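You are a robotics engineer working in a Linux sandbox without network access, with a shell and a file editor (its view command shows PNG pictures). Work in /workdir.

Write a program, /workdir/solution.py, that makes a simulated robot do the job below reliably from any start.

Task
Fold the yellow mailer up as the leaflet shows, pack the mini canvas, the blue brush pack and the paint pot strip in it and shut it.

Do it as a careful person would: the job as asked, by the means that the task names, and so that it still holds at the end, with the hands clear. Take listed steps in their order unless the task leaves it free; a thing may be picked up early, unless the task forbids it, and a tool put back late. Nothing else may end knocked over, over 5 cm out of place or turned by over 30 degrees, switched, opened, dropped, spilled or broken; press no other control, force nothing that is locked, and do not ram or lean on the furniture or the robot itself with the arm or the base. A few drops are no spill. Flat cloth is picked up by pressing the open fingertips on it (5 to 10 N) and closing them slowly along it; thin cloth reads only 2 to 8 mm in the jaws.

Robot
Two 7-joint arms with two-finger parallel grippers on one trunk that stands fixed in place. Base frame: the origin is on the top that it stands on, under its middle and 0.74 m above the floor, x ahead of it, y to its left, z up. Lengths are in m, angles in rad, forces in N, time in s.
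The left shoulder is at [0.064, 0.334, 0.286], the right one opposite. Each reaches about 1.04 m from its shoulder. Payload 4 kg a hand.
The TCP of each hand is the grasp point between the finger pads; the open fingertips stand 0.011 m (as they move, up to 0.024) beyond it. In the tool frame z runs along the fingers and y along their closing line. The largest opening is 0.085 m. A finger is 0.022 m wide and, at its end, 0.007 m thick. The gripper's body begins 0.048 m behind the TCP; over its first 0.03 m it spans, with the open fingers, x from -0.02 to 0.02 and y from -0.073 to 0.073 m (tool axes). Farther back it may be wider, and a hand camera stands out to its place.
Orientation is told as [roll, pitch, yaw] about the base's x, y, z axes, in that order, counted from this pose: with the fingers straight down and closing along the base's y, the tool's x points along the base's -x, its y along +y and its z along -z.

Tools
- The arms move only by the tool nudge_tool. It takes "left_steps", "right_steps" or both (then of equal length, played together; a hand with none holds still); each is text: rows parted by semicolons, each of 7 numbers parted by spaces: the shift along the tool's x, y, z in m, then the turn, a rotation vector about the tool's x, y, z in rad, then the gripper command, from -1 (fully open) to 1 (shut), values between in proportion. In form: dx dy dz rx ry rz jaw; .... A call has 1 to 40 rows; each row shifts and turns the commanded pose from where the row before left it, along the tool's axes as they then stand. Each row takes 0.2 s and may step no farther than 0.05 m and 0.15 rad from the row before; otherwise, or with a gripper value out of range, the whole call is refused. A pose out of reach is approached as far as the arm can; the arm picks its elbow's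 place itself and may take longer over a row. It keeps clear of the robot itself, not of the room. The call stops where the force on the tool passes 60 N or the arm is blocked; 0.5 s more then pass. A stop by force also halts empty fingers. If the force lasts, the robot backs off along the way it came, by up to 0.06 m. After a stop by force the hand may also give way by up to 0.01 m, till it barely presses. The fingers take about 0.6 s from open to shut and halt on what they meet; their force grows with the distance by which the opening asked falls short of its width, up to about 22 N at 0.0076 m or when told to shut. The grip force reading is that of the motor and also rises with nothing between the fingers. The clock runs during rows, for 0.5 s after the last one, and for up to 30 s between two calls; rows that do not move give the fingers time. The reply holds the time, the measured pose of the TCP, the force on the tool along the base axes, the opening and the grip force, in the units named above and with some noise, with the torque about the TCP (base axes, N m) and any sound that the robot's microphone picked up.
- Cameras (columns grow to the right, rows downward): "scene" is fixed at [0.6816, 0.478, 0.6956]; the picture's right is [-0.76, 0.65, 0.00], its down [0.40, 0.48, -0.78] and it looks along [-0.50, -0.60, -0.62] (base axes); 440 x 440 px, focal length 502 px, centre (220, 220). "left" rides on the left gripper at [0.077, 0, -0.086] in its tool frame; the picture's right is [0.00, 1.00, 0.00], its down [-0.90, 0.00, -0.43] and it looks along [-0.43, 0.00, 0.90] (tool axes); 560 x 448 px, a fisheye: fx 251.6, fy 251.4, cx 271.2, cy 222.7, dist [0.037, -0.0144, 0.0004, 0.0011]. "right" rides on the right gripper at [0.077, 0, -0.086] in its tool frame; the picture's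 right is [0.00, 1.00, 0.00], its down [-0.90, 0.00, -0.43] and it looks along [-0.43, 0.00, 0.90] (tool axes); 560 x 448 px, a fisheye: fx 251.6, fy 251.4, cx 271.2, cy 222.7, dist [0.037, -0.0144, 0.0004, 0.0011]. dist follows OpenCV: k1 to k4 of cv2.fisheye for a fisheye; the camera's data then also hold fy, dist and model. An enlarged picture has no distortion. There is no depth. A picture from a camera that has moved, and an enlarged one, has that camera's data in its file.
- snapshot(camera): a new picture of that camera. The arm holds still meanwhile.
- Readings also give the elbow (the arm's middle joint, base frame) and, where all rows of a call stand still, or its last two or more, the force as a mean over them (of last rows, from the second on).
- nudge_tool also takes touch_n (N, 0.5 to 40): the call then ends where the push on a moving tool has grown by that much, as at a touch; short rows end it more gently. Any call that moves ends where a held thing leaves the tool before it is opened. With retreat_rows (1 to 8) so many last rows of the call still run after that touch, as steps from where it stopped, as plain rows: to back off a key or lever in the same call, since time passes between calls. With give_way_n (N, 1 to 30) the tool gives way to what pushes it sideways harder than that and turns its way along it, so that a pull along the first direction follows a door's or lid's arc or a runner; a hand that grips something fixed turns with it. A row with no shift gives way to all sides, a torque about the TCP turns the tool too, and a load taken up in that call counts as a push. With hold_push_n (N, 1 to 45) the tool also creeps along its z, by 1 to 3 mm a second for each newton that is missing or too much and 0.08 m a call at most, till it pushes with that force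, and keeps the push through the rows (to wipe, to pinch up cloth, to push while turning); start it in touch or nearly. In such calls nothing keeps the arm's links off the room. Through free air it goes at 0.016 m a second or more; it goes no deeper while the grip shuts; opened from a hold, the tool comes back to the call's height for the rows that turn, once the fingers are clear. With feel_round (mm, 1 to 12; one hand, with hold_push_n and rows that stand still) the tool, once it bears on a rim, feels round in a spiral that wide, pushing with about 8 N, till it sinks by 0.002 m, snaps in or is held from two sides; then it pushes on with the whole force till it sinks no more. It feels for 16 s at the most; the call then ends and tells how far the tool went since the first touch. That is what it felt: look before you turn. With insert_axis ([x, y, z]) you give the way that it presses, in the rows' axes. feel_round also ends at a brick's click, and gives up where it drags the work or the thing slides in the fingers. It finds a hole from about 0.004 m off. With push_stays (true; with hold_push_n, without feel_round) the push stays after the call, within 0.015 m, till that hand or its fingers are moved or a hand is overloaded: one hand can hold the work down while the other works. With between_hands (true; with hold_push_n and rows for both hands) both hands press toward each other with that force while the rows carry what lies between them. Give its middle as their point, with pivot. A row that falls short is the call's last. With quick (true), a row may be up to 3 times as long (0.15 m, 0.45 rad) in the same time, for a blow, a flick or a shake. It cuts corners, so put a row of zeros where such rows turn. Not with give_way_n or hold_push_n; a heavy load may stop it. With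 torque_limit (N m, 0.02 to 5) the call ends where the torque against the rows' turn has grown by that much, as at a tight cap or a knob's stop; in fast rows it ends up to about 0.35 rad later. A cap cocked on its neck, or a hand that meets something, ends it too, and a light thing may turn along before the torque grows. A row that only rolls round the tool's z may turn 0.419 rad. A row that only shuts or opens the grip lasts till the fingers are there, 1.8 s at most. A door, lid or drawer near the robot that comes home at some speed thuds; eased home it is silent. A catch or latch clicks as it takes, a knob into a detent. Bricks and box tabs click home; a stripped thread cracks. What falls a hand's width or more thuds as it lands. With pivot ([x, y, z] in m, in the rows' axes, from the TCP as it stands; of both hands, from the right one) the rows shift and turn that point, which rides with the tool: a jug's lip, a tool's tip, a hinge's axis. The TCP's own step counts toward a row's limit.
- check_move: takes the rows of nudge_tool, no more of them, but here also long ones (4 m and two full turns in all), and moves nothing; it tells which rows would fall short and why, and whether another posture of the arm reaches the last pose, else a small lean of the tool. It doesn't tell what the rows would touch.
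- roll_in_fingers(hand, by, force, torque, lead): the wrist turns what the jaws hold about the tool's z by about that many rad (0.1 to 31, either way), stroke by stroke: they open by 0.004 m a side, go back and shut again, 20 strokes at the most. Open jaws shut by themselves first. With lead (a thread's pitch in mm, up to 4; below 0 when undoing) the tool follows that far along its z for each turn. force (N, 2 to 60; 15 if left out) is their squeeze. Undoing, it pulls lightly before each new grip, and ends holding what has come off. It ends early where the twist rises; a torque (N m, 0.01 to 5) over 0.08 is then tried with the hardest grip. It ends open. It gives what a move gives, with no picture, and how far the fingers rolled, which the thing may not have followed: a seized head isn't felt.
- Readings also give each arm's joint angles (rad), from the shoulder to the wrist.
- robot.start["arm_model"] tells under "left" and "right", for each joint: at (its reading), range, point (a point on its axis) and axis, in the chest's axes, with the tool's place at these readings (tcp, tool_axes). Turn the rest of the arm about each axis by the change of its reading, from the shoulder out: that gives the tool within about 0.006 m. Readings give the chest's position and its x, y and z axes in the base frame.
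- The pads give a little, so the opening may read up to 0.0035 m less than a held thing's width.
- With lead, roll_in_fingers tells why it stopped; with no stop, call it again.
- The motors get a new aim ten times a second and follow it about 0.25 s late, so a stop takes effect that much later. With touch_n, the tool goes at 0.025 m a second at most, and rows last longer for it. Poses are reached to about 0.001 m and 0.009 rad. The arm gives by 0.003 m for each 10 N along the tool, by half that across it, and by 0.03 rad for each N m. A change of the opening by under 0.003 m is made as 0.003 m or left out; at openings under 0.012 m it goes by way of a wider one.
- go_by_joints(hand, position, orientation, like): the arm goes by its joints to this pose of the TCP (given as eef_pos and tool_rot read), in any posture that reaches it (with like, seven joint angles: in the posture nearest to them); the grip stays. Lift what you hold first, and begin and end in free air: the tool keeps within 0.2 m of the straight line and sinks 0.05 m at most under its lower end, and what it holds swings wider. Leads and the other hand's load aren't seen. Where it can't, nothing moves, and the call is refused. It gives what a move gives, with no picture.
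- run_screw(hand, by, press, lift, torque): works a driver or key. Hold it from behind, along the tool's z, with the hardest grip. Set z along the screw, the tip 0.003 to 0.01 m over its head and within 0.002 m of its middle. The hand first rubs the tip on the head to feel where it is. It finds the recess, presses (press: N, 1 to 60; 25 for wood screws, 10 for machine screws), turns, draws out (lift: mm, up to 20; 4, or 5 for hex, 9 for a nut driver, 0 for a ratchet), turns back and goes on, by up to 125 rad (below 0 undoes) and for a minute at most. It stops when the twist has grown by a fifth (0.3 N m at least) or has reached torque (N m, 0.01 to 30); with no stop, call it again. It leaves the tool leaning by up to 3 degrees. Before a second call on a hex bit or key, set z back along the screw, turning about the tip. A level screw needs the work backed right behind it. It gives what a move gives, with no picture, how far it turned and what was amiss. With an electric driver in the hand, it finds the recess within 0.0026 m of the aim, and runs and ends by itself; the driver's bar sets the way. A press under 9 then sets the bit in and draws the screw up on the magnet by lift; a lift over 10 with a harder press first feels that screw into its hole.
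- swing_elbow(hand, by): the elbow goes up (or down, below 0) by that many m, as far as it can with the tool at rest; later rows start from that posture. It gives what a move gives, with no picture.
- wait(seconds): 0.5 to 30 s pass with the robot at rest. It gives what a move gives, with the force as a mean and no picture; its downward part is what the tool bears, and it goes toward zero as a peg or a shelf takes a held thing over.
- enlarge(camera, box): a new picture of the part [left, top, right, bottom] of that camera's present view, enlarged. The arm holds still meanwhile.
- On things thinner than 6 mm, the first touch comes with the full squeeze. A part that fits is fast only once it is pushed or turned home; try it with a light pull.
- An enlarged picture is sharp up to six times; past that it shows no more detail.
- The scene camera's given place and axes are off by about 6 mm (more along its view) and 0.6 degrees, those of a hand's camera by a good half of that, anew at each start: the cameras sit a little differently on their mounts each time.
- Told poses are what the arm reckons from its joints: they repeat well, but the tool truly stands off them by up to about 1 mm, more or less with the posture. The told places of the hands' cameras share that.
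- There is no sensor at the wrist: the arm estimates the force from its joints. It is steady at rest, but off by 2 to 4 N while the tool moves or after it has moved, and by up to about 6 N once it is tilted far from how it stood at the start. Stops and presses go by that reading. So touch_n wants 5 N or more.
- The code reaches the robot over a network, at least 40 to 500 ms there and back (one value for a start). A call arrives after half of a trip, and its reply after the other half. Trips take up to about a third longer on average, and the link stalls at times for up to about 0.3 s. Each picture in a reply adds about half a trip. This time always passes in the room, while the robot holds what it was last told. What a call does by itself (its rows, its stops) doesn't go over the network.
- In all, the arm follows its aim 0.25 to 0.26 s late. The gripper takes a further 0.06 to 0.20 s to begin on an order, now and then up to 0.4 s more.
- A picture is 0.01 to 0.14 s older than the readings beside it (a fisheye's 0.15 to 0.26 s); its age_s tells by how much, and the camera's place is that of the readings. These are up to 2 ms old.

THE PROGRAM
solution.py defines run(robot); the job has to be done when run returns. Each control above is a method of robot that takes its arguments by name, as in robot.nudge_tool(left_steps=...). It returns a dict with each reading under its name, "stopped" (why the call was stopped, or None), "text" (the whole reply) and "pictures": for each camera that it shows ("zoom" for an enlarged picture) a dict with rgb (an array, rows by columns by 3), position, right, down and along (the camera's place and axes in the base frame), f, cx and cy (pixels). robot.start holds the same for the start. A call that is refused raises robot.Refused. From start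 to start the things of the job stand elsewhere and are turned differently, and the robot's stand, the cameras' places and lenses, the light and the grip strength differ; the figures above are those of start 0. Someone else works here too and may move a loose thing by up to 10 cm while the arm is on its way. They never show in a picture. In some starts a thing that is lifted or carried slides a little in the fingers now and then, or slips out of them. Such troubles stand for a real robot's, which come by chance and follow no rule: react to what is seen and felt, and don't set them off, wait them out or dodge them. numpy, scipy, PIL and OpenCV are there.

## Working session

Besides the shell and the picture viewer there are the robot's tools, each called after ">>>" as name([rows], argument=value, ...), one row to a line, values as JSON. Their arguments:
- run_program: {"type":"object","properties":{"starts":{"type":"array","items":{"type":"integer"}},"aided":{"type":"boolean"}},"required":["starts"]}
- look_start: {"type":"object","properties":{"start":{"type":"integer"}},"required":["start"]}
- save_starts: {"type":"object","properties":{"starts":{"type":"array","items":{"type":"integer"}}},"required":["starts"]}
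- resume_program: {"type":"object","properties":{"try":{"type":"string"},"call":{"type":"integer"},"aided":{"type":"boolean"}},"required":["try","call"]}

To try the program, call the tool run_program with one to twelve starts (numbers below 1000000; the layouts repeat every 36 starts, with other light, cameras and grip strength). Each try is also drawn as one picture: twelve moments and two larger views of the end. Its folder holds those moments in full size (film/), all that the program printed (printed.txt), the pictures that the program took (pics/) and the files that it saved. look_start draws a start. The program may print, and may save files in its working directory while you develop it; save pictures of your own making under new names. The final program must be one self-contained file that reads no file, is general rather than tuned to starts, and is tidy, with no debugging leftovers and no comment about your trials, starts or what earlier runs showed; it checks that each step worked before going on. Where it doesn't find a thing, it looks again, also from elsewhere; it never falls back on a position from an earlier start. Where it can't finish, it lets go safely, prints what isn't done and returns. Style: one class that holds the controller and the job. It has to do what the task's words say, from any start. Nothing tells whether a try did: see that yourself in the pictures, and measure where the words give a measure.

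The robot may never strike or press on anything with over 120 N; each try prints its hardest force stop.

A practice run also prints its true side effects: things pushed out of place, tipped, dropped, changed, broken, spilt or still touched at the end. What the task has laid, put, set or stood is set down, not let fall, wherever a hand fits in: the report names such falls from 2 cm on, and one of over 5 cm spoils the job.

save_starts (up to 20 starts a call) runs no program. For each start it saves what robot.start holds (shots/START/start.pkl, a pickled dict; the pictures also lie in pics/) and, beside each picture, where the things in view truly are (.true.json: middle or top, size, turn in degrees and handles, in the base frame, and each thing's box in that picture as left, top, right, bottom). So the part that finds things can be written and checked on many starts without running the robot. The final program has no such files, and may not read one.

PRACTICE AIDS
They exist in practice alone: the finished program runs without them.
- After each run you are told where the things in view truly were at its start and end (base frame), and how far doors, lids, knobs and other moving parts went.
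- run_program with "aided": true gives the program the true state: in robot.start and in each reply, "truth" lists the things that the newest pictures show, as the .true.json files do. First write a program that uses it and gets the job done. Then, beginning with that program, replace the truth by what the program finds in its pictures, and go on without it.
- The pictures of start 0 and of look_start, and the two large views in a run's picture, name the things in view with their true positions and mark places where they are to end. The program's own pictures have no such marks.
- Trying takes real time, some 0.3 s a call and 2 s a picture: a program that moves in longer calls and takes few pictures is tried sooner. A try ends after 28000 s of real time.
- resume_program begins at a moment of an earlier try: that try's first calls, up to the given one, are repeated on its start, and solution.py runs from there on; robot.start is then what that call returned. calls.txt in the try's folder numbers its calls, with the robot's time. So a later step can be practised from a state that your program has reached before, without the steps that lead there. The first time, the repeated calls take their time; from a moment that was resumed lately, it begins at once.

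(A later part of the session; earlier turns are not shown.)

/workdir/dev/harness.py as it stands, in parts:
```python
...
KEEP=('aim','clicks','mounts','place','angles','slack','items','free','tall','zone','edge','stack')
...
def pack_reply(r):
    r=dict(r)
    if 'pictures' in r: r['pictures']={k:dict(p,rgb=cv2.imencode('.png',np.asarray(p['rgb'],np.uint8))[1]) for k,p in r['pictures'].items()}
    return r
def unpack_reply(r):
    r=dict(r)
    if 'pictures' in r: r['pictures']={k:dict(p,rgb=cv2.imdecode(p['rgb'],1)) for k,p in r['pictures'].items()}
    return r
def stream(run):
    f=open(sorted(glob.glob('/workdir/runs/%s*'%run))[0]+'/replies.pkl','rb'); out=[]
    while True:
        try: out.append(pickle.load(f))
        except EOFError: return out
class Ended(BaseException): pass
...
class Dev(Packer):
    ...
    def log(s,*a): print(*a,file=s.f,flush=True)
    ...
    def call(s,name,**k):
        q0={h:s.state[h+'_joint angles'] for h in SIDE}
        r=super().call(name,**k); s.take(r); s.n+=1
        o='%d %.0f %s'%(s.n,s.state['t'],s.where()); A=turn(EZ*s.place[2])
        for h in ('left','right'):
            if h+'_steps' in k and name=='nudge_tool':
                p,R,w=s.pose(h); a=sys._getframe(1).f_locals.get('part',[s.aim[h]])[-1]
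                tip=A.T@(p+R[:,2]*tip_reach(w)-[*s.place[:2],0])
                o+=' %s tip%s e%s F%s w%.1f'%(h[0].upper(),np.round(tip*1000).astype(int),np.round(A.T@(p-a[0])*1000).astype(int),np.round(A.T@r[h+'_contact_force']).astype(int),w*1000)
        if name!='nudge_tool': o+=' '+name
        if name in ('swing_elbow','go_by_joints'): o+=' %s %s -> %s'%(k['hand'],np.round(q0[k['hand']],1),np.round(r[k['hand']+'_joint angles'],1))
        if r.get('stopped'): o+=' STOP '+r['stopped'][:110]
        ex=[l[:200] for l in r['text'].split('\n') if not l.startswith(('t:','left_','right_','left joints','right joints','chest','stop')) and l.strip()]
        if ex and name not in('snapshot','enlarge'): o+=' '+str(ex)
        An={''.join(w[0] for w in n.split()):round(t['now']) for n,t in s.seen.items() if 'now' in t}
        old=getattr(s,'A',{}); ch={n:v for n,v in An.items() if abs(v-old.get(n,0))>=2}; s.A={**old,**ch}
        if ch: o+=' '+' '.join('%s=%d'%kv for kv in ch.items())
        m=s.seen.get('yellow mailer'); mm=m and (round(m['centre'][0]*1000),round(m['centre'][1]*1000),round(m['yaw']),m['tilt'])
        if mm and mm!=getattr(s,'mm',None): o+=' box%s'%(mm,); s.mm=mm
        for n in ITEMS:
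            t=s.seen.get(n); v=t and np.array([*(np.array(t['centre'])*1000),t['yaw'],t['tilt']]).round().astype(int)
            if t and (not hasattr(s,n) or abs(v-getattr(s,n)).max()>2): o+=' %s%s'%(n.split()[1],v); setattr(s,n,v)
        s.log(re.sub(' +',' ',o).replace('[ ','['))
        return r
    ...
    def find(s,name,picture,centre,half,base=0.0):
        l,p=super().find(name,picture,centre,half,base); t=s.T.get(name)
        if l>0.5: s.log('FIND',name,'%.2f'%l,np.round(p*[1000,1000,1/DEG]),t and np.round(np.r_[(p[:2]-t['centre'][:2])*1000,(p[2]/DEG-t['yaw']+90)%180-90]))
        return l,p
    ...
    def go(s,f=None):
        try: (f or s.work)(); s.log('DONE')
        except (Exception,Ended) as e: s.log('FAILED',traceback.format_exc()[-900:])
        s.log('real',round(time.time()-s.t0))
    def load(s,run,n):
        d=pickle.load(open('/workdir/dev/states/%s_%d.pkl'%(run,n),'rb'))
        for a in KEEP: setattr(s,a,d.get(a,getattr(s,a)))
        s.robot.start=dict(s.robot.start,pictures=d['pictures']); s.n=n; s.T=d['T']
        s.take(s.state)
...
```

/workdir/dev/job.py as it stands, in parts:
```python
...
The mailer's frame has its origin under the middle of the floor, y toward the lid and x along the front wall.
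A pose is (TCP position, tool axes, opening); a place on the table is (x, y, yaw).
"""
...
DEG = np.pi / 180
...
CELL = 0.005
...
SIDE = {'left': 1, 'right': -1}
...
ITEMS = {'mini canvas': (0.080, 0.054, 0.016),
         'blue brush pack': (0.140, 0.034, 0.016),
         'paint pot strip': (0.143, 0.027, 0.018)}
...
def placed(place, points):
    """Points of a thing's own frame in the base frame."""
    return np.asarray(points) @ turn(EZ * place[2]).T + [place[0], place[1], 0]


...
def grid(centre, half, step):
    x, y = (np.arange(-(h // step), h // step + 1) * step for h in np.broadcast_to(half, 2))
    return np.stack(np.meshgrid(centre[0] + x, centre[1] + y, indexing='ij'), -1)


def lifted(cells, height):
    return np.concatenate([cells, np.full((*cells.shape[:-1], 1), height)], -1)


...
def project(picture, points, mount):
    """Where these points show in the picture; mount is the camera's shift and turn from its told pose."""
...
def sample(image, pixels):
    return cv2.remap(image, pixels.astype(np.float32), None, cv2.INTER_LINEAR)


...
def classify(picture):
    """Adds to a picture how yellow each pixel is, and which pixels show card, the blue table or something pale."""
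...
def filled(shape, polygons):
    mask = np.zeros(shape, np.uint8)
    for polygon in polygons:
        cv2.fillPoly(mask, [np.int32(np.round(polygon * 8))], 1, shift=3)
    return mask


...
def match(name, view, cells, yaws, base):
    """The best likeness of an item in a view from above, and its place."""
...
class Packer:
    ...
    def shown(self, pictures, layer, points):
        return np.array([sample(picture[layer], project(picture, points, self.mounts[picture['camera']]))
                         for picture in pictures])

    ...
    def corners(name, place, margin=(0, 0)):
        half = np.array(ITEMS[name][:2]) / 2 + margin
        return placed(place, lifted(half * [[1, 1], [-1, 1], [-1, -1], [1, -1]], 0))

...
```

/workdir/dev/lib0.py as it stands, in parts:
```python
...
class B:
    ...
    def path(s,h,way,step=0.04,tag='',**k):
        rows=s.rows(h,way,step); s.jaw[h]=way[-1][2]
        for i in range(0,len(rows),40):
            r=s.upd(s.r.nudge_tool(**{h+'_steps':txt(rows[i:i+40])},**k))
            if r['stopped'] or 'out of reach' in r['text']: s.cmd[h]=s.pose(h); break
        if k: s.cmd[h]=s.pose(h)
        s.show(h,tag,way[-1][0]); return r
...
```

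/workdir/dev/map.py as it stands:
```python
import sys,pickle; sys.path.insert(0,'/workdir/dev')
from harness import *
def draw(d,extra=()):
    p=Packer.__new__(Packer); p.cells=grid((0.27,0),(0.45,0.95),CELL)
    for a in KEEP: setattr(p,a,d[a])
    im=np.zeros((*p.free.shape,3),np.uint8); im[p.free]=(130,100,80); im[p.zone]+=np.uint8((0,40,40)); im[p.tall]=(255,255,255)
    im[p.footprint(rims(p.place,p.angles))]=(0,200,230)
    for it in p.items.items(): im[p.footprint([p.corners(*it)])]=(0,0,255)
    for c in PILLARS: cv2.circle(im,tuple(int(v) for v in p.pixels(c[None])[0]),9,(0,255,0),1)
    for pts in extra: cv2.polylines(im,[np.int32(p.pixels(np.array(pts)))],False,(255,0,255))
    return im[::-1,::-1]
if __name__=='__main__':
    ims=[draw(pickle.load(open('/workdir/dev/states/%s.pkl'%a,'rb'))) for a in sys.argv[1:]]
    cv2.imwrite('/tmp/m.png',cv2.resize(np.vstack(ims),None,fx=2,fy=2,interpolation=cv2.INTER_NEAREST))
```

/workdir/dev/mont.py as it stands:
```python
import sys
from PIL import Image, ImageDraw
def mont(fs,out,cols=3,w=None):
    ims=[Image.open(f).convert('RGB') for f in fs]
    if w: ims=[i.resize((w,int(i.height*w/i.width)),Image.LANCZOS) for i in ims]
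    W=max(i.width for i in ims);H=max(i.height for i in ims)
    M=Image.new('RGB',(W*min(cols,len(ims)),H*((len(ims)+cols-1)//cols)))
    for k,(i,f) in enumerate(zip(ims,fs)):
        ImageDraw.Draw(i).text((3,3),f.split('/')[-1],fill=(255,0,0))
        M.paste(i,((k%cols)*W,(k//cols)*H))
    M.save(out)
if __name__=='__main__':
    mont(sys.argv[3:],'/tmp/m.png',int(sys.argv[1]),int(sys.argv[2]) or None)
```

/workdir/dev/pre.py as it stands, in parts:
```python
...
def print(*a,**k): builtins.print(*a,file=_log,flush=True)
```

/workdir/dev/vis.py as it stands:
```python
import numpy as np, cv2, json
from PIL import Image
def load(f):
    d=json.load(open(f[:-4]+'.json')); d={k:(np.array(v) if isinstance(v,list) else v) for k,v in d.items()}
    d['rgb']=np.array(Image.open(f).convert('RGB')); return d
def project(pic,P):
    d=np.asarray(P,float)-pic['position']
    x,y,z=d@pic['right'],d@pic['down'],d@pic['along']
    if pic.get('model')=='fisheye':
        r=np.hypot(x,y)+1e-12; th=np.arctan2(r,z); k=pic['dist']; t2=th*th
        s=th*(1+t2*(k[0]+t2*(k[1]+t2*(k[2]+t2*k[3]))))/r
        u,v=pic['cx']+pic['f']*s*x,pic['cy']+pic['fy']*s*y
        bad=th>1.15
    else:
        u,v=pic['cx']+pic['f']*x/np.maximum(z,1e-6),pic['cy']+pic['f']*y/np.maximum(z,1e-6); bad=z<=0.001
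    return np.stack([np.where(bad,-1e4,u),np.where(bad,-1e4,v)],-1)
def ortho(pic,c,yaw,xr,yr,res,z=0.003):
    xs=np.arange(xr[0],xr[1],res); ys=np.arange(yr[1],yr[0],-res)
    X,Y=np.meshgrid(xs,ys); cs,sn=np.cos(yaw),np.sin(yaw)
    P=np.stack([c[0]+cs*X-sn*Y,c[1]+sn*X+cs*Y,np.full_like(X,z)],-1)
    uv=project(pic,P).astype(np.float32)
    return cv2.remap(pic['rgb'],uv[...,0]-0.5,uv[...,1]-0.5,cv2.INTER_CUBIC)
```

```bash
cd /workdir; bash dev/s.sh 044 14; for r in 37 40 43 44 49 60 66 69; do grep -n "survey" runs/044_start$r/log.txt | tail -1 | cut -c1-100; done
```

```text
== /workdir/runs/044_start37
178 FIT measure<measure<fold_tray 208 [-0.   0.6  0.3] fw 86/70 rfe 0/-13 lfe 90/94 lwt 5/2 liw 6/13
178 MEASURE ('front ear', 1) 0 true -13.3 [5, 0, 2, 3, 4, 4, 4, 4, 4, 5, 5, 5, 5, 5]
182 FIT approach<fold_front_ear<fold_tray 211 [0.1 0.7 0.3] fw 86/70 rfe 0/-13 lfe 90/94 lwt 6/2 liw 7/13
192 FIT measure<measure<fold_tray 205 [0.4 0.4 0.3] fw 86/70 rfe 90/-13 lfe 90/94 lwt 5/2 liw 7/13
192 FIT measure<measure<fold_tray 205 [0.4 0.4 0.3] fw 86/70 rfe 0/-13 lfe 90/94 lwt 5/2 liw 7/13
192 MEASURE ('front ear', 1) 0 true -13.2 [9, 0, 4, 7, 8, 8, 7, 8, 8, 9, 9, 9, 9, 9]
196 FIT approach<fold_front_ear<fold_tray 208 [0.3 0.4 0.3] fw 86/70 rfe 0/-13 lfe 90/94 lwt 6/2 liw 7/13
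206 FIT measure<measure<fold_tray 206 [0.9 0.5 0.4] fw 86/70 rfe 90/-13 lfe 90/94 lwt 5/2 liw 7/13
206 FIT measure<measure<fold_tray 206 [1.  0.5 0.4] fw 86/70 rfe 0/-13 lfe 90/94 lwt 6/2 liw 7/13
206 MEASURE ('front ear', 1) 0 true -13.2 [3, 0, 0, 1, 2, 2, 2, 3, 3, 3, 3, 3, 3, 3]
206 RuntimeError: the fold ('front ear', 1) does not stay
210 PRINT Not done: folding the mailer, packing the three things, shutting it (the fold ('front ear', 1) does not stay).
210 DONE
210 real 877
== /workdir/runs/044_start40
26 FIND paint pot strip 0.68 [  74. -232.  177.] [ 4. -2. -1.]
27 CHOSE right [ 0.432 -0.13   0.023] ((0, 0, 0),) n 18 top 0.32
34 CHOSE right [ 0.52  -0.385  0.023] (([ 0.52  , -0.385 ,  4.7124]),) n 10 top 0.07
35 90 put_aside<clear R tip[279 341 47] e[-183 -62 1] F[-2 0 -1] w0.0 STOP stopped in row 6 (right hand): the held thing left the tool; the commanded pose is now the meas
54 CHOSE right [ 0.073 -0.224  0.028] ((0, 45, 20),) n 23 top 0.32
62 CHOSE right [0.517 0.29  0.028] (([0.52 , 0.295, 0.   ]),) n 36 top 0.07
69 142 hover<park R tip[-19 484 314] e[-630 231 3] F[0 0 0] w85.0 STOP stopped in row 12 (right hand): the force on the tool passed its limit at 60 N (the readings are fr
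69 RuntimeError: the right hand was stopped in row 12 (right hand): the force on the tool passed its limit at 60 N (the readings are from after the stop); the commanded p
71 PRINT Not done: folding the mailer, packing the three things, shutting it (the right hand was stopped in row 12 (right hand): the force on the tool passed its limit at
71 DONE
71 real 236
== /workdir/runs/044_start43
210 FIT approach<lift_edge<fold_back_ear 146 [ 1.1 -0.3 -0.2] fw 85/71 rfe 90/94 lbe 85/90 liw 9/15
221 FIT measure<measure<fold_tray 183 [ 1.3 -0.3 -0.1] fw 85/71 rfe 90/94 lbe 86/90 liw 9/15
225 FIT approach<lift_edge<bend_side 169 [ 2.2 -1.  -0. ] fw 85/71 rfe 90/94 rbe 94/90 lbe 85/90 liw 8/15
235 FIT measure<measure<fold_tray 216 [2.8 0.1 0.6] fw 85/71 rfe 90/93 rbe 93/90 rwt 6/1 lbe 84/89 liw 8/15
244 FIT approach<hold_floor<fold_tray 294 [ 1.3 -0.7  0.5] fw 85/71 rfe 90/93 rwt 4/1 riw 9/13 lbe 86/89 liw 9/15
250 FIT approach<raise_back_wall<fold_tray 169 [-1.3 -1.   0.1] fw 85/71 rfe 90/93 riw 7/13 liw 9/15
256 FIT measure<measure<raise_back_wall 25 [ 7.7 22.5 -1.3] fw 85/71 bw 72/57 rfe 90/93 rbe 87/90 riw 4/13 liw 5/15
256 FIT measure<measure<raise_back_wall 109 [ 3.7 22.2  0.6] fw 85/71 rfe 90/93 rbe 87/90 riw 5/13 liw 5/15
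260 FIT measure<measure<raise_back_wall 93 [ 4.7 22.2  0.6] fw 85/71 rfe 90/93 riw 6/13 liw 5/15
264 FIT measure<measure<raise_back_wall 115 [12.6 23.   0.5] fw 85/71 rfe 90/93 riw 6/13 low 45/41 liw 6/15
264 RuntimeError: the back wall did not come up
269 PRINT Not done: folding the mailer, packing the three things, shutting it (the back wall did not come up).
269 DONE
269 real 1171
== /workdir/runs/044_start44
105 FIT measure<measure<fold_tray 298 [-0.2  0.  -0.4] lfe 30/90
105 MEASURE ('front ear', -1) 30 true 90.1 [1, 6, 11, 1, 0, 1, 0, 0, 0, 0, 1, 2, 5, 6]
109 FIT approach<fold_front_ear<fold_tray 291 [-0.2 -0.1 -0.4] lfe 30/90
119 FIT measure<measure<fold_tray 291 [-0.4 -0.3 -0.3] fw 84/70 lfe 90/93
119 FIT measure<measure<fold_tray 291 [-0.4 -0.3 -0.3] fw 84/70 lfe 30/93
119 MEASURE ('front ear', -1) 30 true 93.3 [13, 12, 26, 5, 0, 1, 5, 6, 6, 8, 13, 14, 18, 20]
123 FIT approach<fold_front_ear<fold_tray 289 [-0.3 -0.3 -0.3] fw 84/70 lfe 30/93
133 FIT measure<measure<fold_tray 288 [-0.7 -0.5 -0.4] fw 84/70 lfe 90/94
133 FIT measure<measure<fold_tray 288 [-0.7 -0.5 -0.4] fw 84/70 lfe 30/94
133 MEASURE ('front ear', -1) 30 true 94.4 [11, 10, 25, 1, 0, 2, 2, 2, 4, 8, 11, 15, 15, 20]
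133 RuntimeError: the fold ('front ear', -1) does not stay
137 PRINT Not done: folding the mailer, packing the three things, shutting it (the fold ('front ear', -1) does not stay).
137 DONE
137 real 652
== /workdir/runs/044_start49
29 CHOSE left [ 0.242 -0.25   0.023] ((, 0, 0),) n 28 top 0.32
36 CHOSE left [0.56  0.395 0.023] (([0.56 , 0.395, 3.927]),) n 20 top 0.07
71 RuntimeError: the blue brush pack was not found
73 PRINT Not done: folding the mailer, packing the three things, shutting it (the blue brush pack was not found).
73 DONE
73 real 282
== /workdir/runs/044_start60
12 32 raise_elbow<unwind swing_elbow left [0.6 0.3 -0.7 1.5 0.2 1.4 1.5] -> [0.8 0.3 -0.3 1.5 0.1 1.4 1.6] ['left hand out of reach, approached as far as the arm can: row
27 FIND paint pot strip 0.71 [250. 218. 128.] [2. 4. 0.]
28 CHOSE right [ 0.306 -0.427  0.028] ((, -15, 0),) n 9 top 0.32
30 FIND blue brush pack 0.65 [ 302. -428.  204.] [ 1.  1. -0.]
35 CHOSE right [ 0.284 -0.509  0.028] (([ 0.28  , -0.505 ,  2.3562]),) n 9 top 0.07
43 CHOSE right [0.237 0.225 0.027] ((0, 0, 0),) n 28 top 0.32
50 CHOSE right [0.18  0.29  0.027] (([0.18  , 0.275 , 1.5708]),) n 9 top 0.07
56 121 rise<hover R tip[343 158 129] e[0 0 -170] F[0 0 -1] w52.9 ['right hand out of reach, approached as far as the arm can: row 1 (row 1: the arm would meet the other a
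56 RuntimeError: the right hand fell short
59 124 rise<let_go R tip[343 158 138] e[0 0 -166] F[0 0 0] w72.9 ['right hand out of reach, approached as far as the arm can: row 1 (row 1: the arm would meet the other a
59 PRINT Not done: folding the mailer, packing the three things, shutting it (the right hand fell short).
59 DONE
59 real 181
== /workdir/runs/044_start66
157 FIT measure<measure<fold_tray 213 [-0.3  0.5 -0.3] lfe 0/90
157 MEASURE ('front ear', -1) 0 true 90.1 [4, 0, 2, 2, 2, 3, 3, 3, 3, 3, 4, 4, 4, 4]
161 FIT approach<fold_front_ear<fold_tray 227 [-0.5  0.5 -0.2] lfe 0/90
171 FIT measure<measure<fold_tray 214 [ 0.3  0.2 -0.3] fw 85/71 lfe 90/94
171 FIT measure<measure<fold_tray 214 [ 0.3  0.2 -0.3] fw 85/71 lfe 0/94
171 MEASURE ('front ear', -1) 0 true 93.6 [1, 0, 1, 1, 1, 1, 1, 1, 1, 1, 1, 1, 1, 1]
175 FIT approach<fold_front_ear<fold_tray 219 [ 0.2  0.2 -0.2] fw 85/71 lfe 0/94
185 FIT measure<measure<fold_tray 227 [ 0.2 -0.1 -0.3] fw 85/71 lfe 90/94
185 FIT measure<measure<fold_tray 227 [ 0.2 -0.1 -0.3] fw 85/71 lfe 0/94
185 MEASURE ('front ear', -1) 0 true 94.0 [2, 0, 0, 0, 0, 2, 2, 1, 1, 1, 2, 2, 2, 2]
185 RuntimeError: the fold ('front ear', -1) does not stay
189 PRINT Not done: folding the mailer, packing the three things, shutting it (the fold ('front ear', -1) does not stay).
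189 DONE
189 real 711
== /workdir/runs/044_start69
21 57 raise_elbow<unwind swing_elbow right [0.6 0.4 -0.6 1.4 0.2 1.4 0.4] -> [0.7 0.3 -0.4 1.4 0.1 1.4 0.5] ['right hand out of reach, approached as far as the arm can: r
28 FIND paint pot strip 0.78 [  75. -551.  313.] [ 5. -0. -3.]
29 CHOSE right [ 0.348 -0.405  0.023] ((, 0, 0),) n 12 top 0.32
36 CHOSE right [ 0.28  -0.545  0.023] (([ 0.28  , -0.545 ,  2.3562]),) n 9 top 0.07
44 CHOSE right [0.218 0.231 0.026] ((0, 0, 0),) n 28 top 0.32
51 CHOSE right [0.22  0.315 0.026] (([0.22  , 0.315 , 0.7854]),) n 14 top 0.07
57 139 rise<hover R tip[-482 68 274] e[0 0 -27] F[-2 0 0] w58.9 ['right hand out of reach, approached as far as the arm can: row 4 (row 4: joint 4 at its end (1 is at the
57 RuntimeError: the right hand fell short
60 143 rise<let_go R tip[-482 68 281] e[0 0 -25] F[-2 1 1] w78.7 ['right hand out of reach, approached as far as the arm can: row 1 (row 1: joint 4 at its end (1 is at th
60 PRINT Not done: folding the mailer, packing the three things, shutting it (the right hand fell short).
60 DONE
60 real 225
30:FIT survey<fold 1335 [-0.  -0.   0.3] 
27:FIT survey<fold 1771 [-0.6  0.1  0.2] 
28:FIT survey<fold 1315 [ 0.1 -1.2 -0.2] 
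29:FIT survey<fold 1419 [-0.3  0.4 -0. ] 
29:FIT survey<fold 1608 [0.4 0.5 0. ] 
28:FIT survey<fold 1524 [ 0.3 -0.  -0.1] 
29:FIT survey<fold 1520 [1.1 0.1 0.4] 
29:FIT survey<fold 1732 [-0.6  1.3 -0.2] 
```

```bash
cd /workdir; cat dev/layouts.py; ls shots/0; python dev/layouts.py 2>/dev/null | head -60
```

```text
import sys,pickle; sys.path.insert(0,'dev')
from vis import *
res=0.0035; xr=(-0.85,0.85); yr=(-0.3,0.7)
tiles=[]
for s in range(36):
    d=pickle.load(open(f'shots/{s}/start.pkl','rb'))
    acc=None
    for c in ('scene','left','right'):
        o=ortho(d['pictures'][c],(0,0),-np.pi/2,xr,yr,res,0)
        if acc is None: acc=o
        else:
            o16=o.astype(int)
            m=((o16[...,2]>o16[...,0]+10)|((o16[...,0]>o16[...,2]+70)&(o16[...,1]>o16[...,2]+50)))|(acc.sum(-1)==0)
            acc[m]=o[m]
    acc=np.ascontiguousarray(acc)
    def px(x,y): return int((-y-xr[0])/res),int((yr[1]-x)/res)
    for p in ((0,0),(0.06,0.33),(0.06,-0.33)): cv2.circle(acc,px(*p),int(0.046/res),(255,0,0),1)
    cv2.putText(acc,str(s),(5,20),0,0.7,(255,255,255),2)
    tiles.append(acc)
for k in range(2):
    T=tiles[k*18:k*18+18]+[tiles[0]*0]*2
    Image.fromarray(np.vstack([np.hstack(T[i*4:i*4+4]) for i in range(5)])).save(f'/tmp/m{k}.png')
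pics
start.pkl
```

```bash
cd /workdir; diff dev/job.py dev/job_044.py && echo same
cat > dev/state_s.py <<'E'
import sys,os; sys.path.insert(0,'/workdir/dev')
from harness import *
os.makedirs('/tmp/rep',exist_ok=True); os.chdir('/tmp/rep')
class D(Dev):
    def plan_route(s):
        pickle.dump(dict({a:getattr(s,a) for a in KEEP},T=s.T,pictures=s.robot.start['pictures']),open('/workdir/dev/states/%s_s.pkl'%(run),'wb'))
        sys.stdout.write('%s n=%d edge %.3f place %s items %s\n'%(run,s.n,s.edge,s.place,s.items)); raise Ended()
for run in sys.argv[1:]:
    s=D(None,run,60); s.go()
E
time python dev/state_s.py 044_start37 044_start40 044_start43 044_start44 044_start49 044_start60 044_start66 044_start69; python dev/map.py 044_start40_s 044_start49_s 044_start60_s 044_start69_s
```

```text
same
044_start37 n=29 edge 0.362 place [ 0.242  -0.121   1.4021] items {'mini canvas': array([0.17  , 0.3054, 3.6652]), 'blue brush pack': array([ 0.2315, -0.5509,  1.5446]), 'paint pot strip': array([0.1015, 0.1704, 2.1468])}
044_start40 n=26 edge 0.643 place [ 0.1572  0.1096 -1.6552] items {'mini canvas': array([ 0.4315, -0.1296,  6.1348]), 'blue brush pack': array([0.2135, 0.6492, 3.8659]), 'paint pot strip': array([ 0.0715, -0.2296,  3.1154])}
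044_start43 n=27 edge 0.408 place [ 0.2662 -0.1399  1.6015] items {'mini canvas': array([0.325 , 0.1942, 3.8921]), 'paint pot strip': array([0.045 , 0.1292, 5.7596])}
044_start44 n=28 edge 0.458 place [ 0.3446 -0.1974  1.6404] items {'mini canvas': array([0.018 , 0.1482, 1.0996]), 'blue brush pack': array([ 0.235 , -0.5711,  1.4923]), 'paint pot strip': array([0.28  , 0.1282, 3.6652])}
044_start49 n=28 edge 0.643 place [ 0.2056  0.135  -1.0114] items {'mini canvas': array([ 0.2415, -0.2498,  2.8885]), 'paint pot strip': array([ 0.125 , -0.156 ,  4.0666])}
044_start60 n=27 edge 0.408 place [ 0.1922 -0.0877  1.1684] items {'mini canvas': array([-0.0035,  0.2051,  3.5168]), 'blue brush pack': array([ 0.3   , -0.4297,  3.5692]), 'paint pot strip': array([0.2465, 0.2136, 2.2427])}
044_start66 n=28 edge 0.408 place [ 0.2012 -0.1699  1.2455] items {'mini canvas': array([0.0615, 0.1623, 4.215 ]), 'blue brush pack': array([ 0.3235, -0.5046,  1.3177]), 'paint pot strip': array([0.2965, 0.1688, 5.0615])}
044_start69 n=28 edge 0.357 place [ 0.1642 -0.1693 -1.5394] items {'mini canvas': array([ 0.3485, -0.4049,  2.5918]), 'blue brush pack': array([0.2185, 0.231 , 2.1468]), 'paint pot strip': array([ 0.075 , -0.5514,  5.4629])}
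real	1m24.727s
user	1m33.593s
sys	0m3.399s
```

View /tmp/m.png

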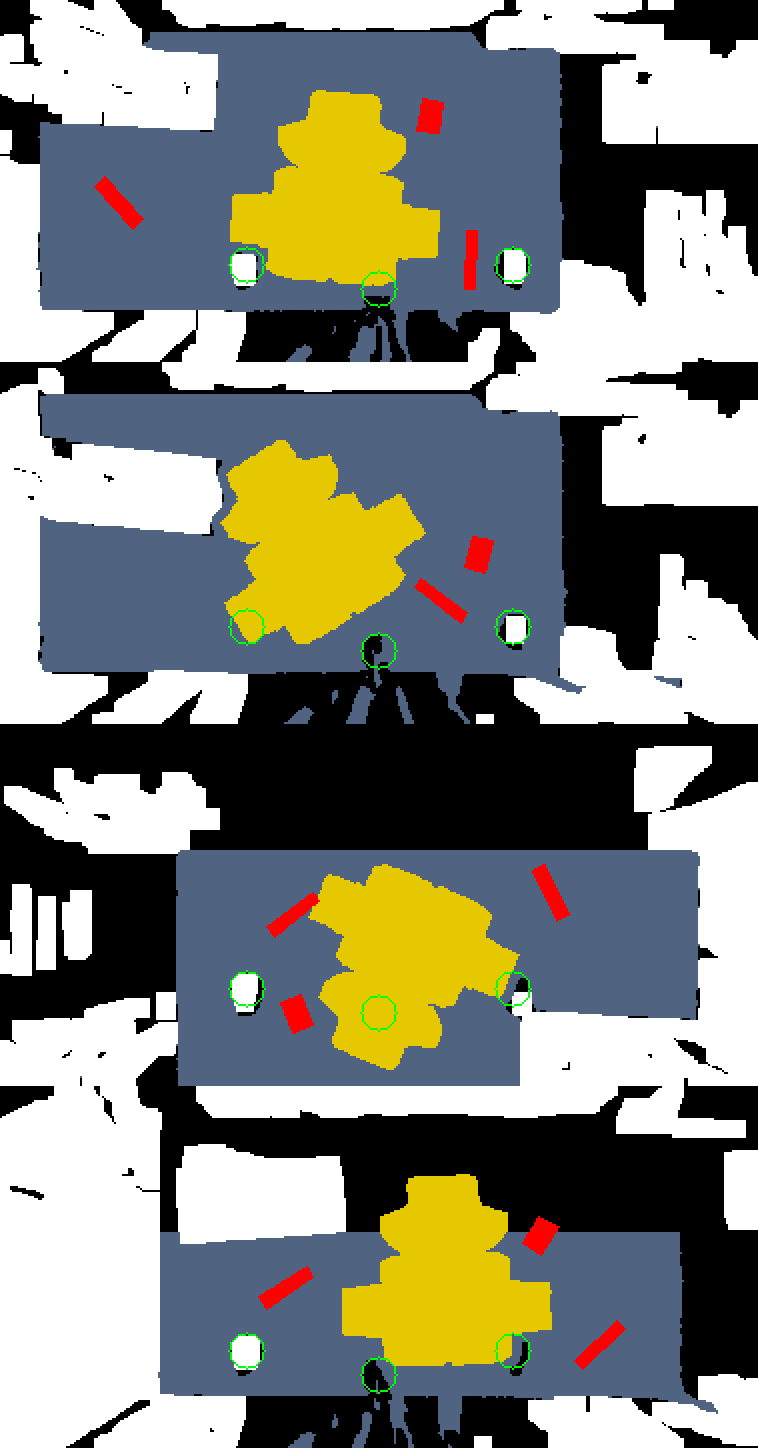

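```bash
cd /workdir; ls runs/044_start69 runs/044_start69/film | head -40; python - <<'E'
import json,glob
for s in (33,4,5,6,13,14,15,17,21):
    T={}
    for f in glob.glob(f'shots/{s}/pics/*.true.json'):
        d=json.load(open(f))
        for t in (d if isinstance(d,list) else d.get('things',d)):
            T[t['name']]=t
    for n,t in T.items():
        if 'leaf' in n: print(s,{k:v for k,v in t.items() if k!='box'})
E
python dev/mont.py 3 560 runs/044_start69/pics/*scene*.png $(ls runs/044_start69/pics/*left*.png | sed -n 2,4p) runs/044_start69/film/*00*.png 2>&1 | tail -1
```

```text
runs/044_start69:
calls.txt
film
film.png
log.txt
pics
printed.txt
replies.pkl
solution.py

runs/044_start69/film:
00_0s.png
01_21s.png
02_34s.png
03_43s.png
04_57s.png
05_69s.png
06_83s.png
07_97s.png
08_110s.png
09_118s.png
10_131s.png
11_143s.png
33 {'name': 'leaflet', 'centre': [0.435, 0.295, 0.133], 'size': [0.42, 0.193, 0.265], 'yaw': -86.0, 'tilt': 0, 'foot_top_z': [0.0, 0.265]}
4 {'name': 'leaflet', 'centre': [0.5, 0.615, 0.133], 'size': [0.42, 0.193, 0.265], 'yaw': -93.0, 'tilt': 0, 'foot_top_z': [0.0, 0.265]}
5 {'name': 'leaflet', 'centre': [0.474, 0.593, 0.133], 'size': [0.42, 0.193, 0.265], 'yaw': -101.0, 'tilt': 0, 'foot_top_z': [0.0, 0.265]}
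6 {'name': 'leaflet', 'centre': [0.394, 0.645, 0.133], 'size': [0.42, 0.193, 0.265], 'yaw': -103.0, 'tilt': 0, 'foot_top_z': [0.0, 0.265]}
13 {'name': 'leaflet', 'centre': [0.403, 0.598, 0.133], 'size': [0.42, 0.193, 0.265], 'yaw': -96.0, 'tilt': 0, 'foot_top_z': [0.0, 0.265]}
15 {'name': 'leaflet', 'centre': [0.47, 0.588, 0.133], 'size': [0.42, 0.193, 0.265], 'yaw': -91.0, 'tilt': 0, 'foot_top_z': [0.0, 0.265]}
17 {'name': 'leaflet', 'centre': [0.5, 0.453, 0.133], 'size': [0.42, 0.193, 0.265], 'yaw': -92.0, 'tilt': 0, 'foot_top_z': [0.0, 0.265]}
21 {'name': 'leaflet', 'centre': [0.411, 0.619, 0.133], 'size': [0.42, 0.193, 0.265], 'yaw': -100.0, 'tilt': 0, 'foot_top_z': [0.0, 0.265]}
```

View /tmp/m.png

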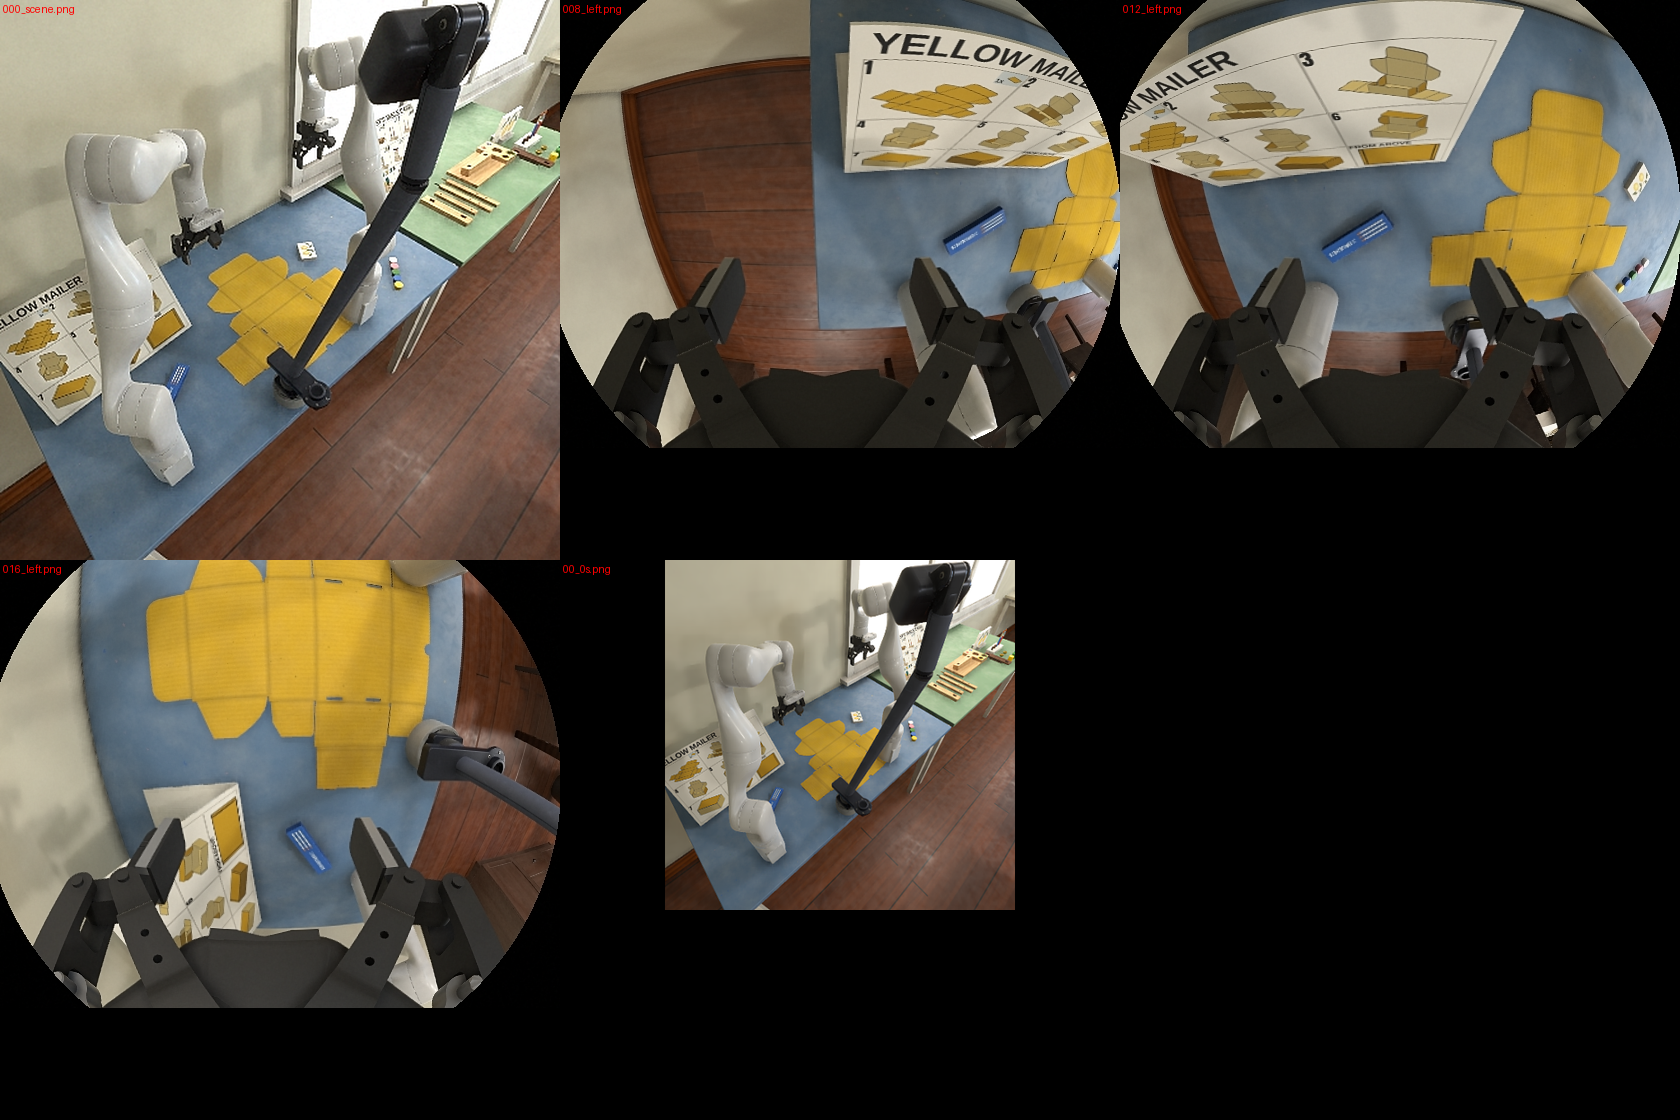

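```bash
cd /workdir; cat > dev/brush.py <<'E'
import sys; sys.path.insert(0,'/workdir/dev')
from harness import *
# collect ortho crops of every item in every hand picture (with truth)
out=[]
for run in sys.argv[1:]:
    T={}
    for i,rec in enumerate(stream(run)):
        r=rec[1]
        if 'truth' not in r: continue
        now={t['name']:t for t in r['truth']}
        if rec[0]!='snapshot': continue
        r=unpack_reply(r)
        for cam,p in r['pictures'].items():
            if cam=='scene': continue
            for n in ITEMS:
                t=now.get(n)
                if not t or t['tilt']>5: continue
                c=np.array(t['centre'])
                if np.linalg.norm((c-p['position'])[:2])>0.45 or c[2]>0.05: continue
                if i>75 and 'start12' not in run and 'start14' not in run: continue
                out.append(dict(run=run,i=i,cam=cam,name=n,place=np.r_[c[:2],t['yaw']*DEG],base=c[2]-ITEMS[n][2]/2,pic=pack_reply({'pictures':{0:p}})))
pickle.dump(out,open('/tmp/crops.pkl','wb')); print(len(out))
E
python dev/brush.py 044_start37 044_start40 044_start43 044_start44 044_start49 044_start60 044_start66 044_start69
cat > dev/brush2.py <<'E'
import sys; sys.path.insert(0,'/workdir/dev')
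from harness import *
D=pickle.load(open('/tmp/crops.pkl','rb')); name=[n for n in ITEMS if sys.argv[1] in n][0]
P=Packer.__new__(Packer); P.mounts={c:np.zeros(6) for c in SIDE}
tiles=[]
for d in D:
    if d['name']!=name: continue
    p=classify(dict(unpack_reply(d['pic'])['pictures'][0],camera=d['cam']))
    if np.linalg.norm(d['place'][:2]-p['position'][:2])>0.42: continue
    l,pl=P.find(name,p,d['place'],0.02,max(0,round(d['base'],3)) if d['base']>0.002 else 0)
    pts=placed(d['place'],lifted(grid((0,0),(0.1,0.04),0.001),d['base']+ITEMS[name][2]))
    v=P.shown([p],'colour',pts)[0].transpose(1,0,2).astype(np.uint8)[:80,:200].copy()
    cv2.putText(v,'%s:%d %.2f'%(d['run'][-2:],d['i'],l),(2,12),0,0.42,(255,255,0),1); tiles.append((l,v))
tiles.sort(key=first); print(len(tiles),np.round([t[0] for t in tiles],2))
T=[t[1] for t in tiles][:63]; T+=[T[0]*0]*(-len(T)%7)
cv2.imwrite('/tmp/m.png',np.vstack([np.hstack(T[i:i+7]) for i in range(0,len(T),7)])[...,::-1])
E
python dev/brush2.py brush
```

```text
196
43 [0.   0.   0.   0.   0.   0.   0.   0.   0.45 0.57 0.6  0.61 0.67 0.67 0.68 0.68 0.68 0.72 0.72 0.74 0.75 0.75 0.76 0.77 0.77 0.77 0.77 0.78 0.79 0.79 0.8  0.81 0.81 0.81 0.83 0.84 0.84 0.85 0.86
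 0.86 0.89 0.91 0.91]
```

View /tmp/m.png

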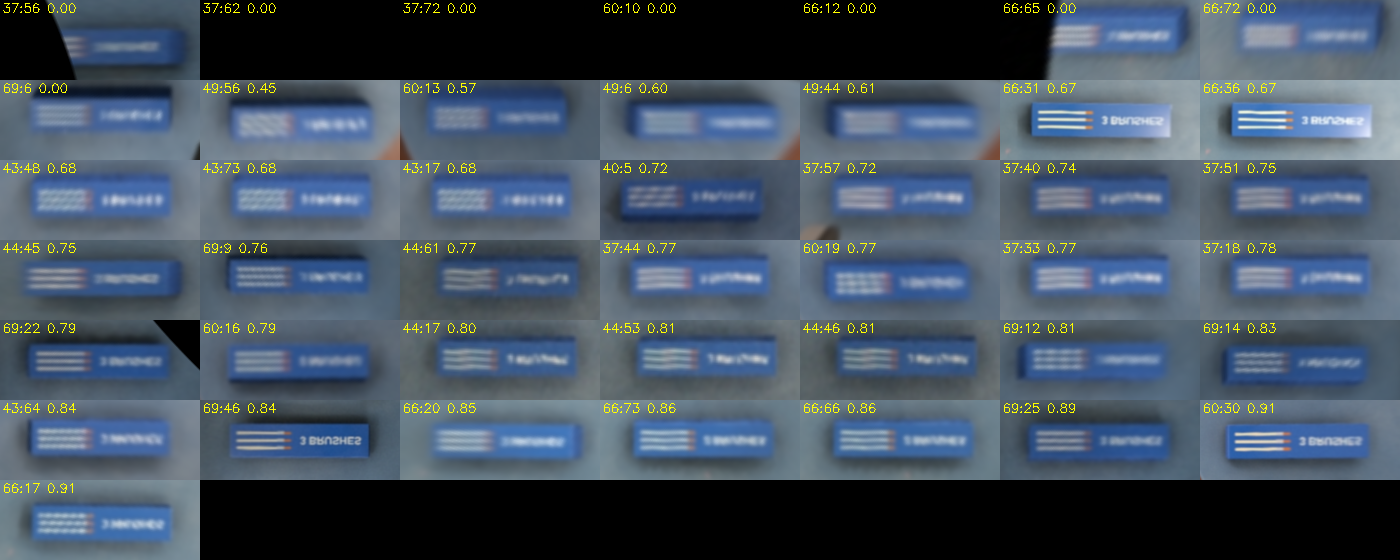

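```bash
cd /workdir; cat > dev/brush3.py <<'E'
import sys; sys.path.insert(0,'/workdir/dev')
from harness import *
D=pickle.load(open('/tmp/crops.pkl','rb'))
P=Packer.__new__(Packer); P.mounts={c:np.zeros(6) for c in SIDE}
pics={}
for d in D: pics.setdefault((d['run'],d['i']),[]).append(d)
data=[]
for key,ds in list(pics.items()):
    p=dict(unpack_reply(ds[0]['pic'])['pictures'][0],camera=ds[0]['cam']); p['colour']=cv2.GaussianBlur(np.asarray(p['rgb'],np.float32),(0,0),0.8); del p['rgb']
    data.append((key,p,{d['name']:d for d in ds}))
del D
hues0=job.hues; pat0=job.pattern
def evaluate(name,label):
    true=[];false=[]
    for k,(key,p,ds) in enumerate(data):
        d=ds.get(name)
        if d and d['base']<0.002:
            px=project(p,placed(d['place'],[[x*ITEMS[name][0]/2,0,0.01] for x in (-1,0,1)]),np.zeros(6))
            if (sample(p['colour'],px[None])[0].max(1)>50).all() and np.linalg.norm(d['place'][:2]-p['position'][:2])<0.42:
                true.append(P.find(name,p,d['place'],0.02)[0])
        if k%3==0 and p['position'][2]>0.35:
            cells=grid((0.22,p['position'][1]),0.415,CELL); view=P.shown([p],'colour',lifted(cells,0.016))[0]
            if d:
                m=filled(view.shape[:2],[((P.corners(name,d['place'],(0.025,0.025))[:,:2]-cells[0,0])/CELL)[:,::-1]])
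                view=cv2.inpaint(np.uint8(view),m,3,cv2.INPAINT_TELEA).astype(np.float32)
            l,pl=match(name,view,cells,np.arange(0,360,10)*DEG,0)
            l=P.find(name,p,pl,0.005)[0]
            false.append((round(l,2),key[0][-2:],key[1]))
    print(label,'true',np.round(sorted(true)[:9],2),'median %.2f'%np.median(true),'false',sorted(false)[::-1][:5],flush=True)
for name in ITEMS:
  for w in (0.8,0.5,0.3):
    job.hues=lambda rgb: np.log(rgb + 4) @ np.float32([[1, -0.6, 0], [0, 1.2, w], [-1, -0.6, 0]])
    evaluate(name,'%s w%.1f'%(name,w))
E
time python dev/brush3.py
```

```text
mini canvas w0.8 true [0.   0.49 0.52 0.61 0.67 0.71 0.72 0.78 0.81] median 0.89 false [(np.float32(0.88), '49', 61), (np.float32(0.64), '40', 23), (np.float32(0.62), '69', 19), (np.float32(0.62), '60', 22), (np.float32(0.62), '40', 7)]
mini canvas w0.5 true [0.   0.46 0.48 0.63 0.65 0.66 0.71 0.76 0.76] median 0.89 false [(np.float32(0.9), '49', 61), (np.float32(0.66), '40', 7), (np.float32(0.64), '60', 22), (np.float32(0.63), '40', 23), (np.float32(0.62), '43', 73)]
mini canvas w0.3 true [0.   0.44 0.48 0.61 0.62 0.7  0.74 0.76 0.78] median 0.90 false [(np.float32(0.92), '49', 61), (np.float32(0.72), '43', 64), (np.float32(0.69), '40', 7), (np.float32(0.68), '40', 23), (np.float32(0.66), '60', 22)]
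blue brush pack w0.8 true [0.   0.   0.45 0.57 0.6  0.61 0.67 0.67 0.68] median 0.77 false [(np.float32(0.46), '43', 43), (np.float32(0.45), '44', 20), (np.float32(0.42), '43', 6), (0, '69', 19), (0, '69', 12)]
blue brush pack w0.5 true [0.   0.   0.51 0.55 0.66 0.67 0.67 0.67 0.68] median 0.78 false [(np.float32(0.51), '43', 43), (np.float32(0.49), '66', 12), (np.float32(0.49), '43', 51), (np.float32(0.48), '66', 73), (np.float32(0.48), '66', 20)]
blue brush pack w0.3 true [0.   0.52 0.55 0.58 0.67 0.67 0.67 0.71 0.71] median 0.78 false [(np.float32(0.54), '43', 51), (np.float32(0.54), '43', 43), (np.float32(0.53), '66', 20), (np.float32(0.53), '66', 12), (np.float32(0.53), '44', 20)]
paint pot strip w0.8 true [0.   0.48 0.66 0.69 0.71 0.71 0.71 0.73 0.74] median 0.86 false [(np.float32(0.68), '40', 15), (np.float32(0.58), '43', 73), (np.float32(0.53), '66', 73), (np.float32(0.52), '43', 64), (np.float32(0.5), '69', 19)]
paint pot strip w0.5 true [0.   0.53 0.72 0.73 0.73 0.74 0.75 0.76 0.76] median 0.89 false [(np.float32(0.74), '40', 15), (np.float32(0.59), '43', 73), (np.float32(0.56), '43', 64), (np.float32(0.55), '69', 19), (np.float32(0.54), '66', 73)]
paint pot strip w0.3 true [0.   0.56 0.73 0.74 0.74 0.75 0.75 0.76 0.79] median 0.91 false [(np.float32(0.77), '40', 15), (np.float32(0.6), '43', 73), (np.float32(0.59), '43', 64), (np.float32(0.57), '69', 19), (np.float32(0.57), '66', 73)]
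real	4m28.174s
user	4m33.502s
sys	0m18.301s
```

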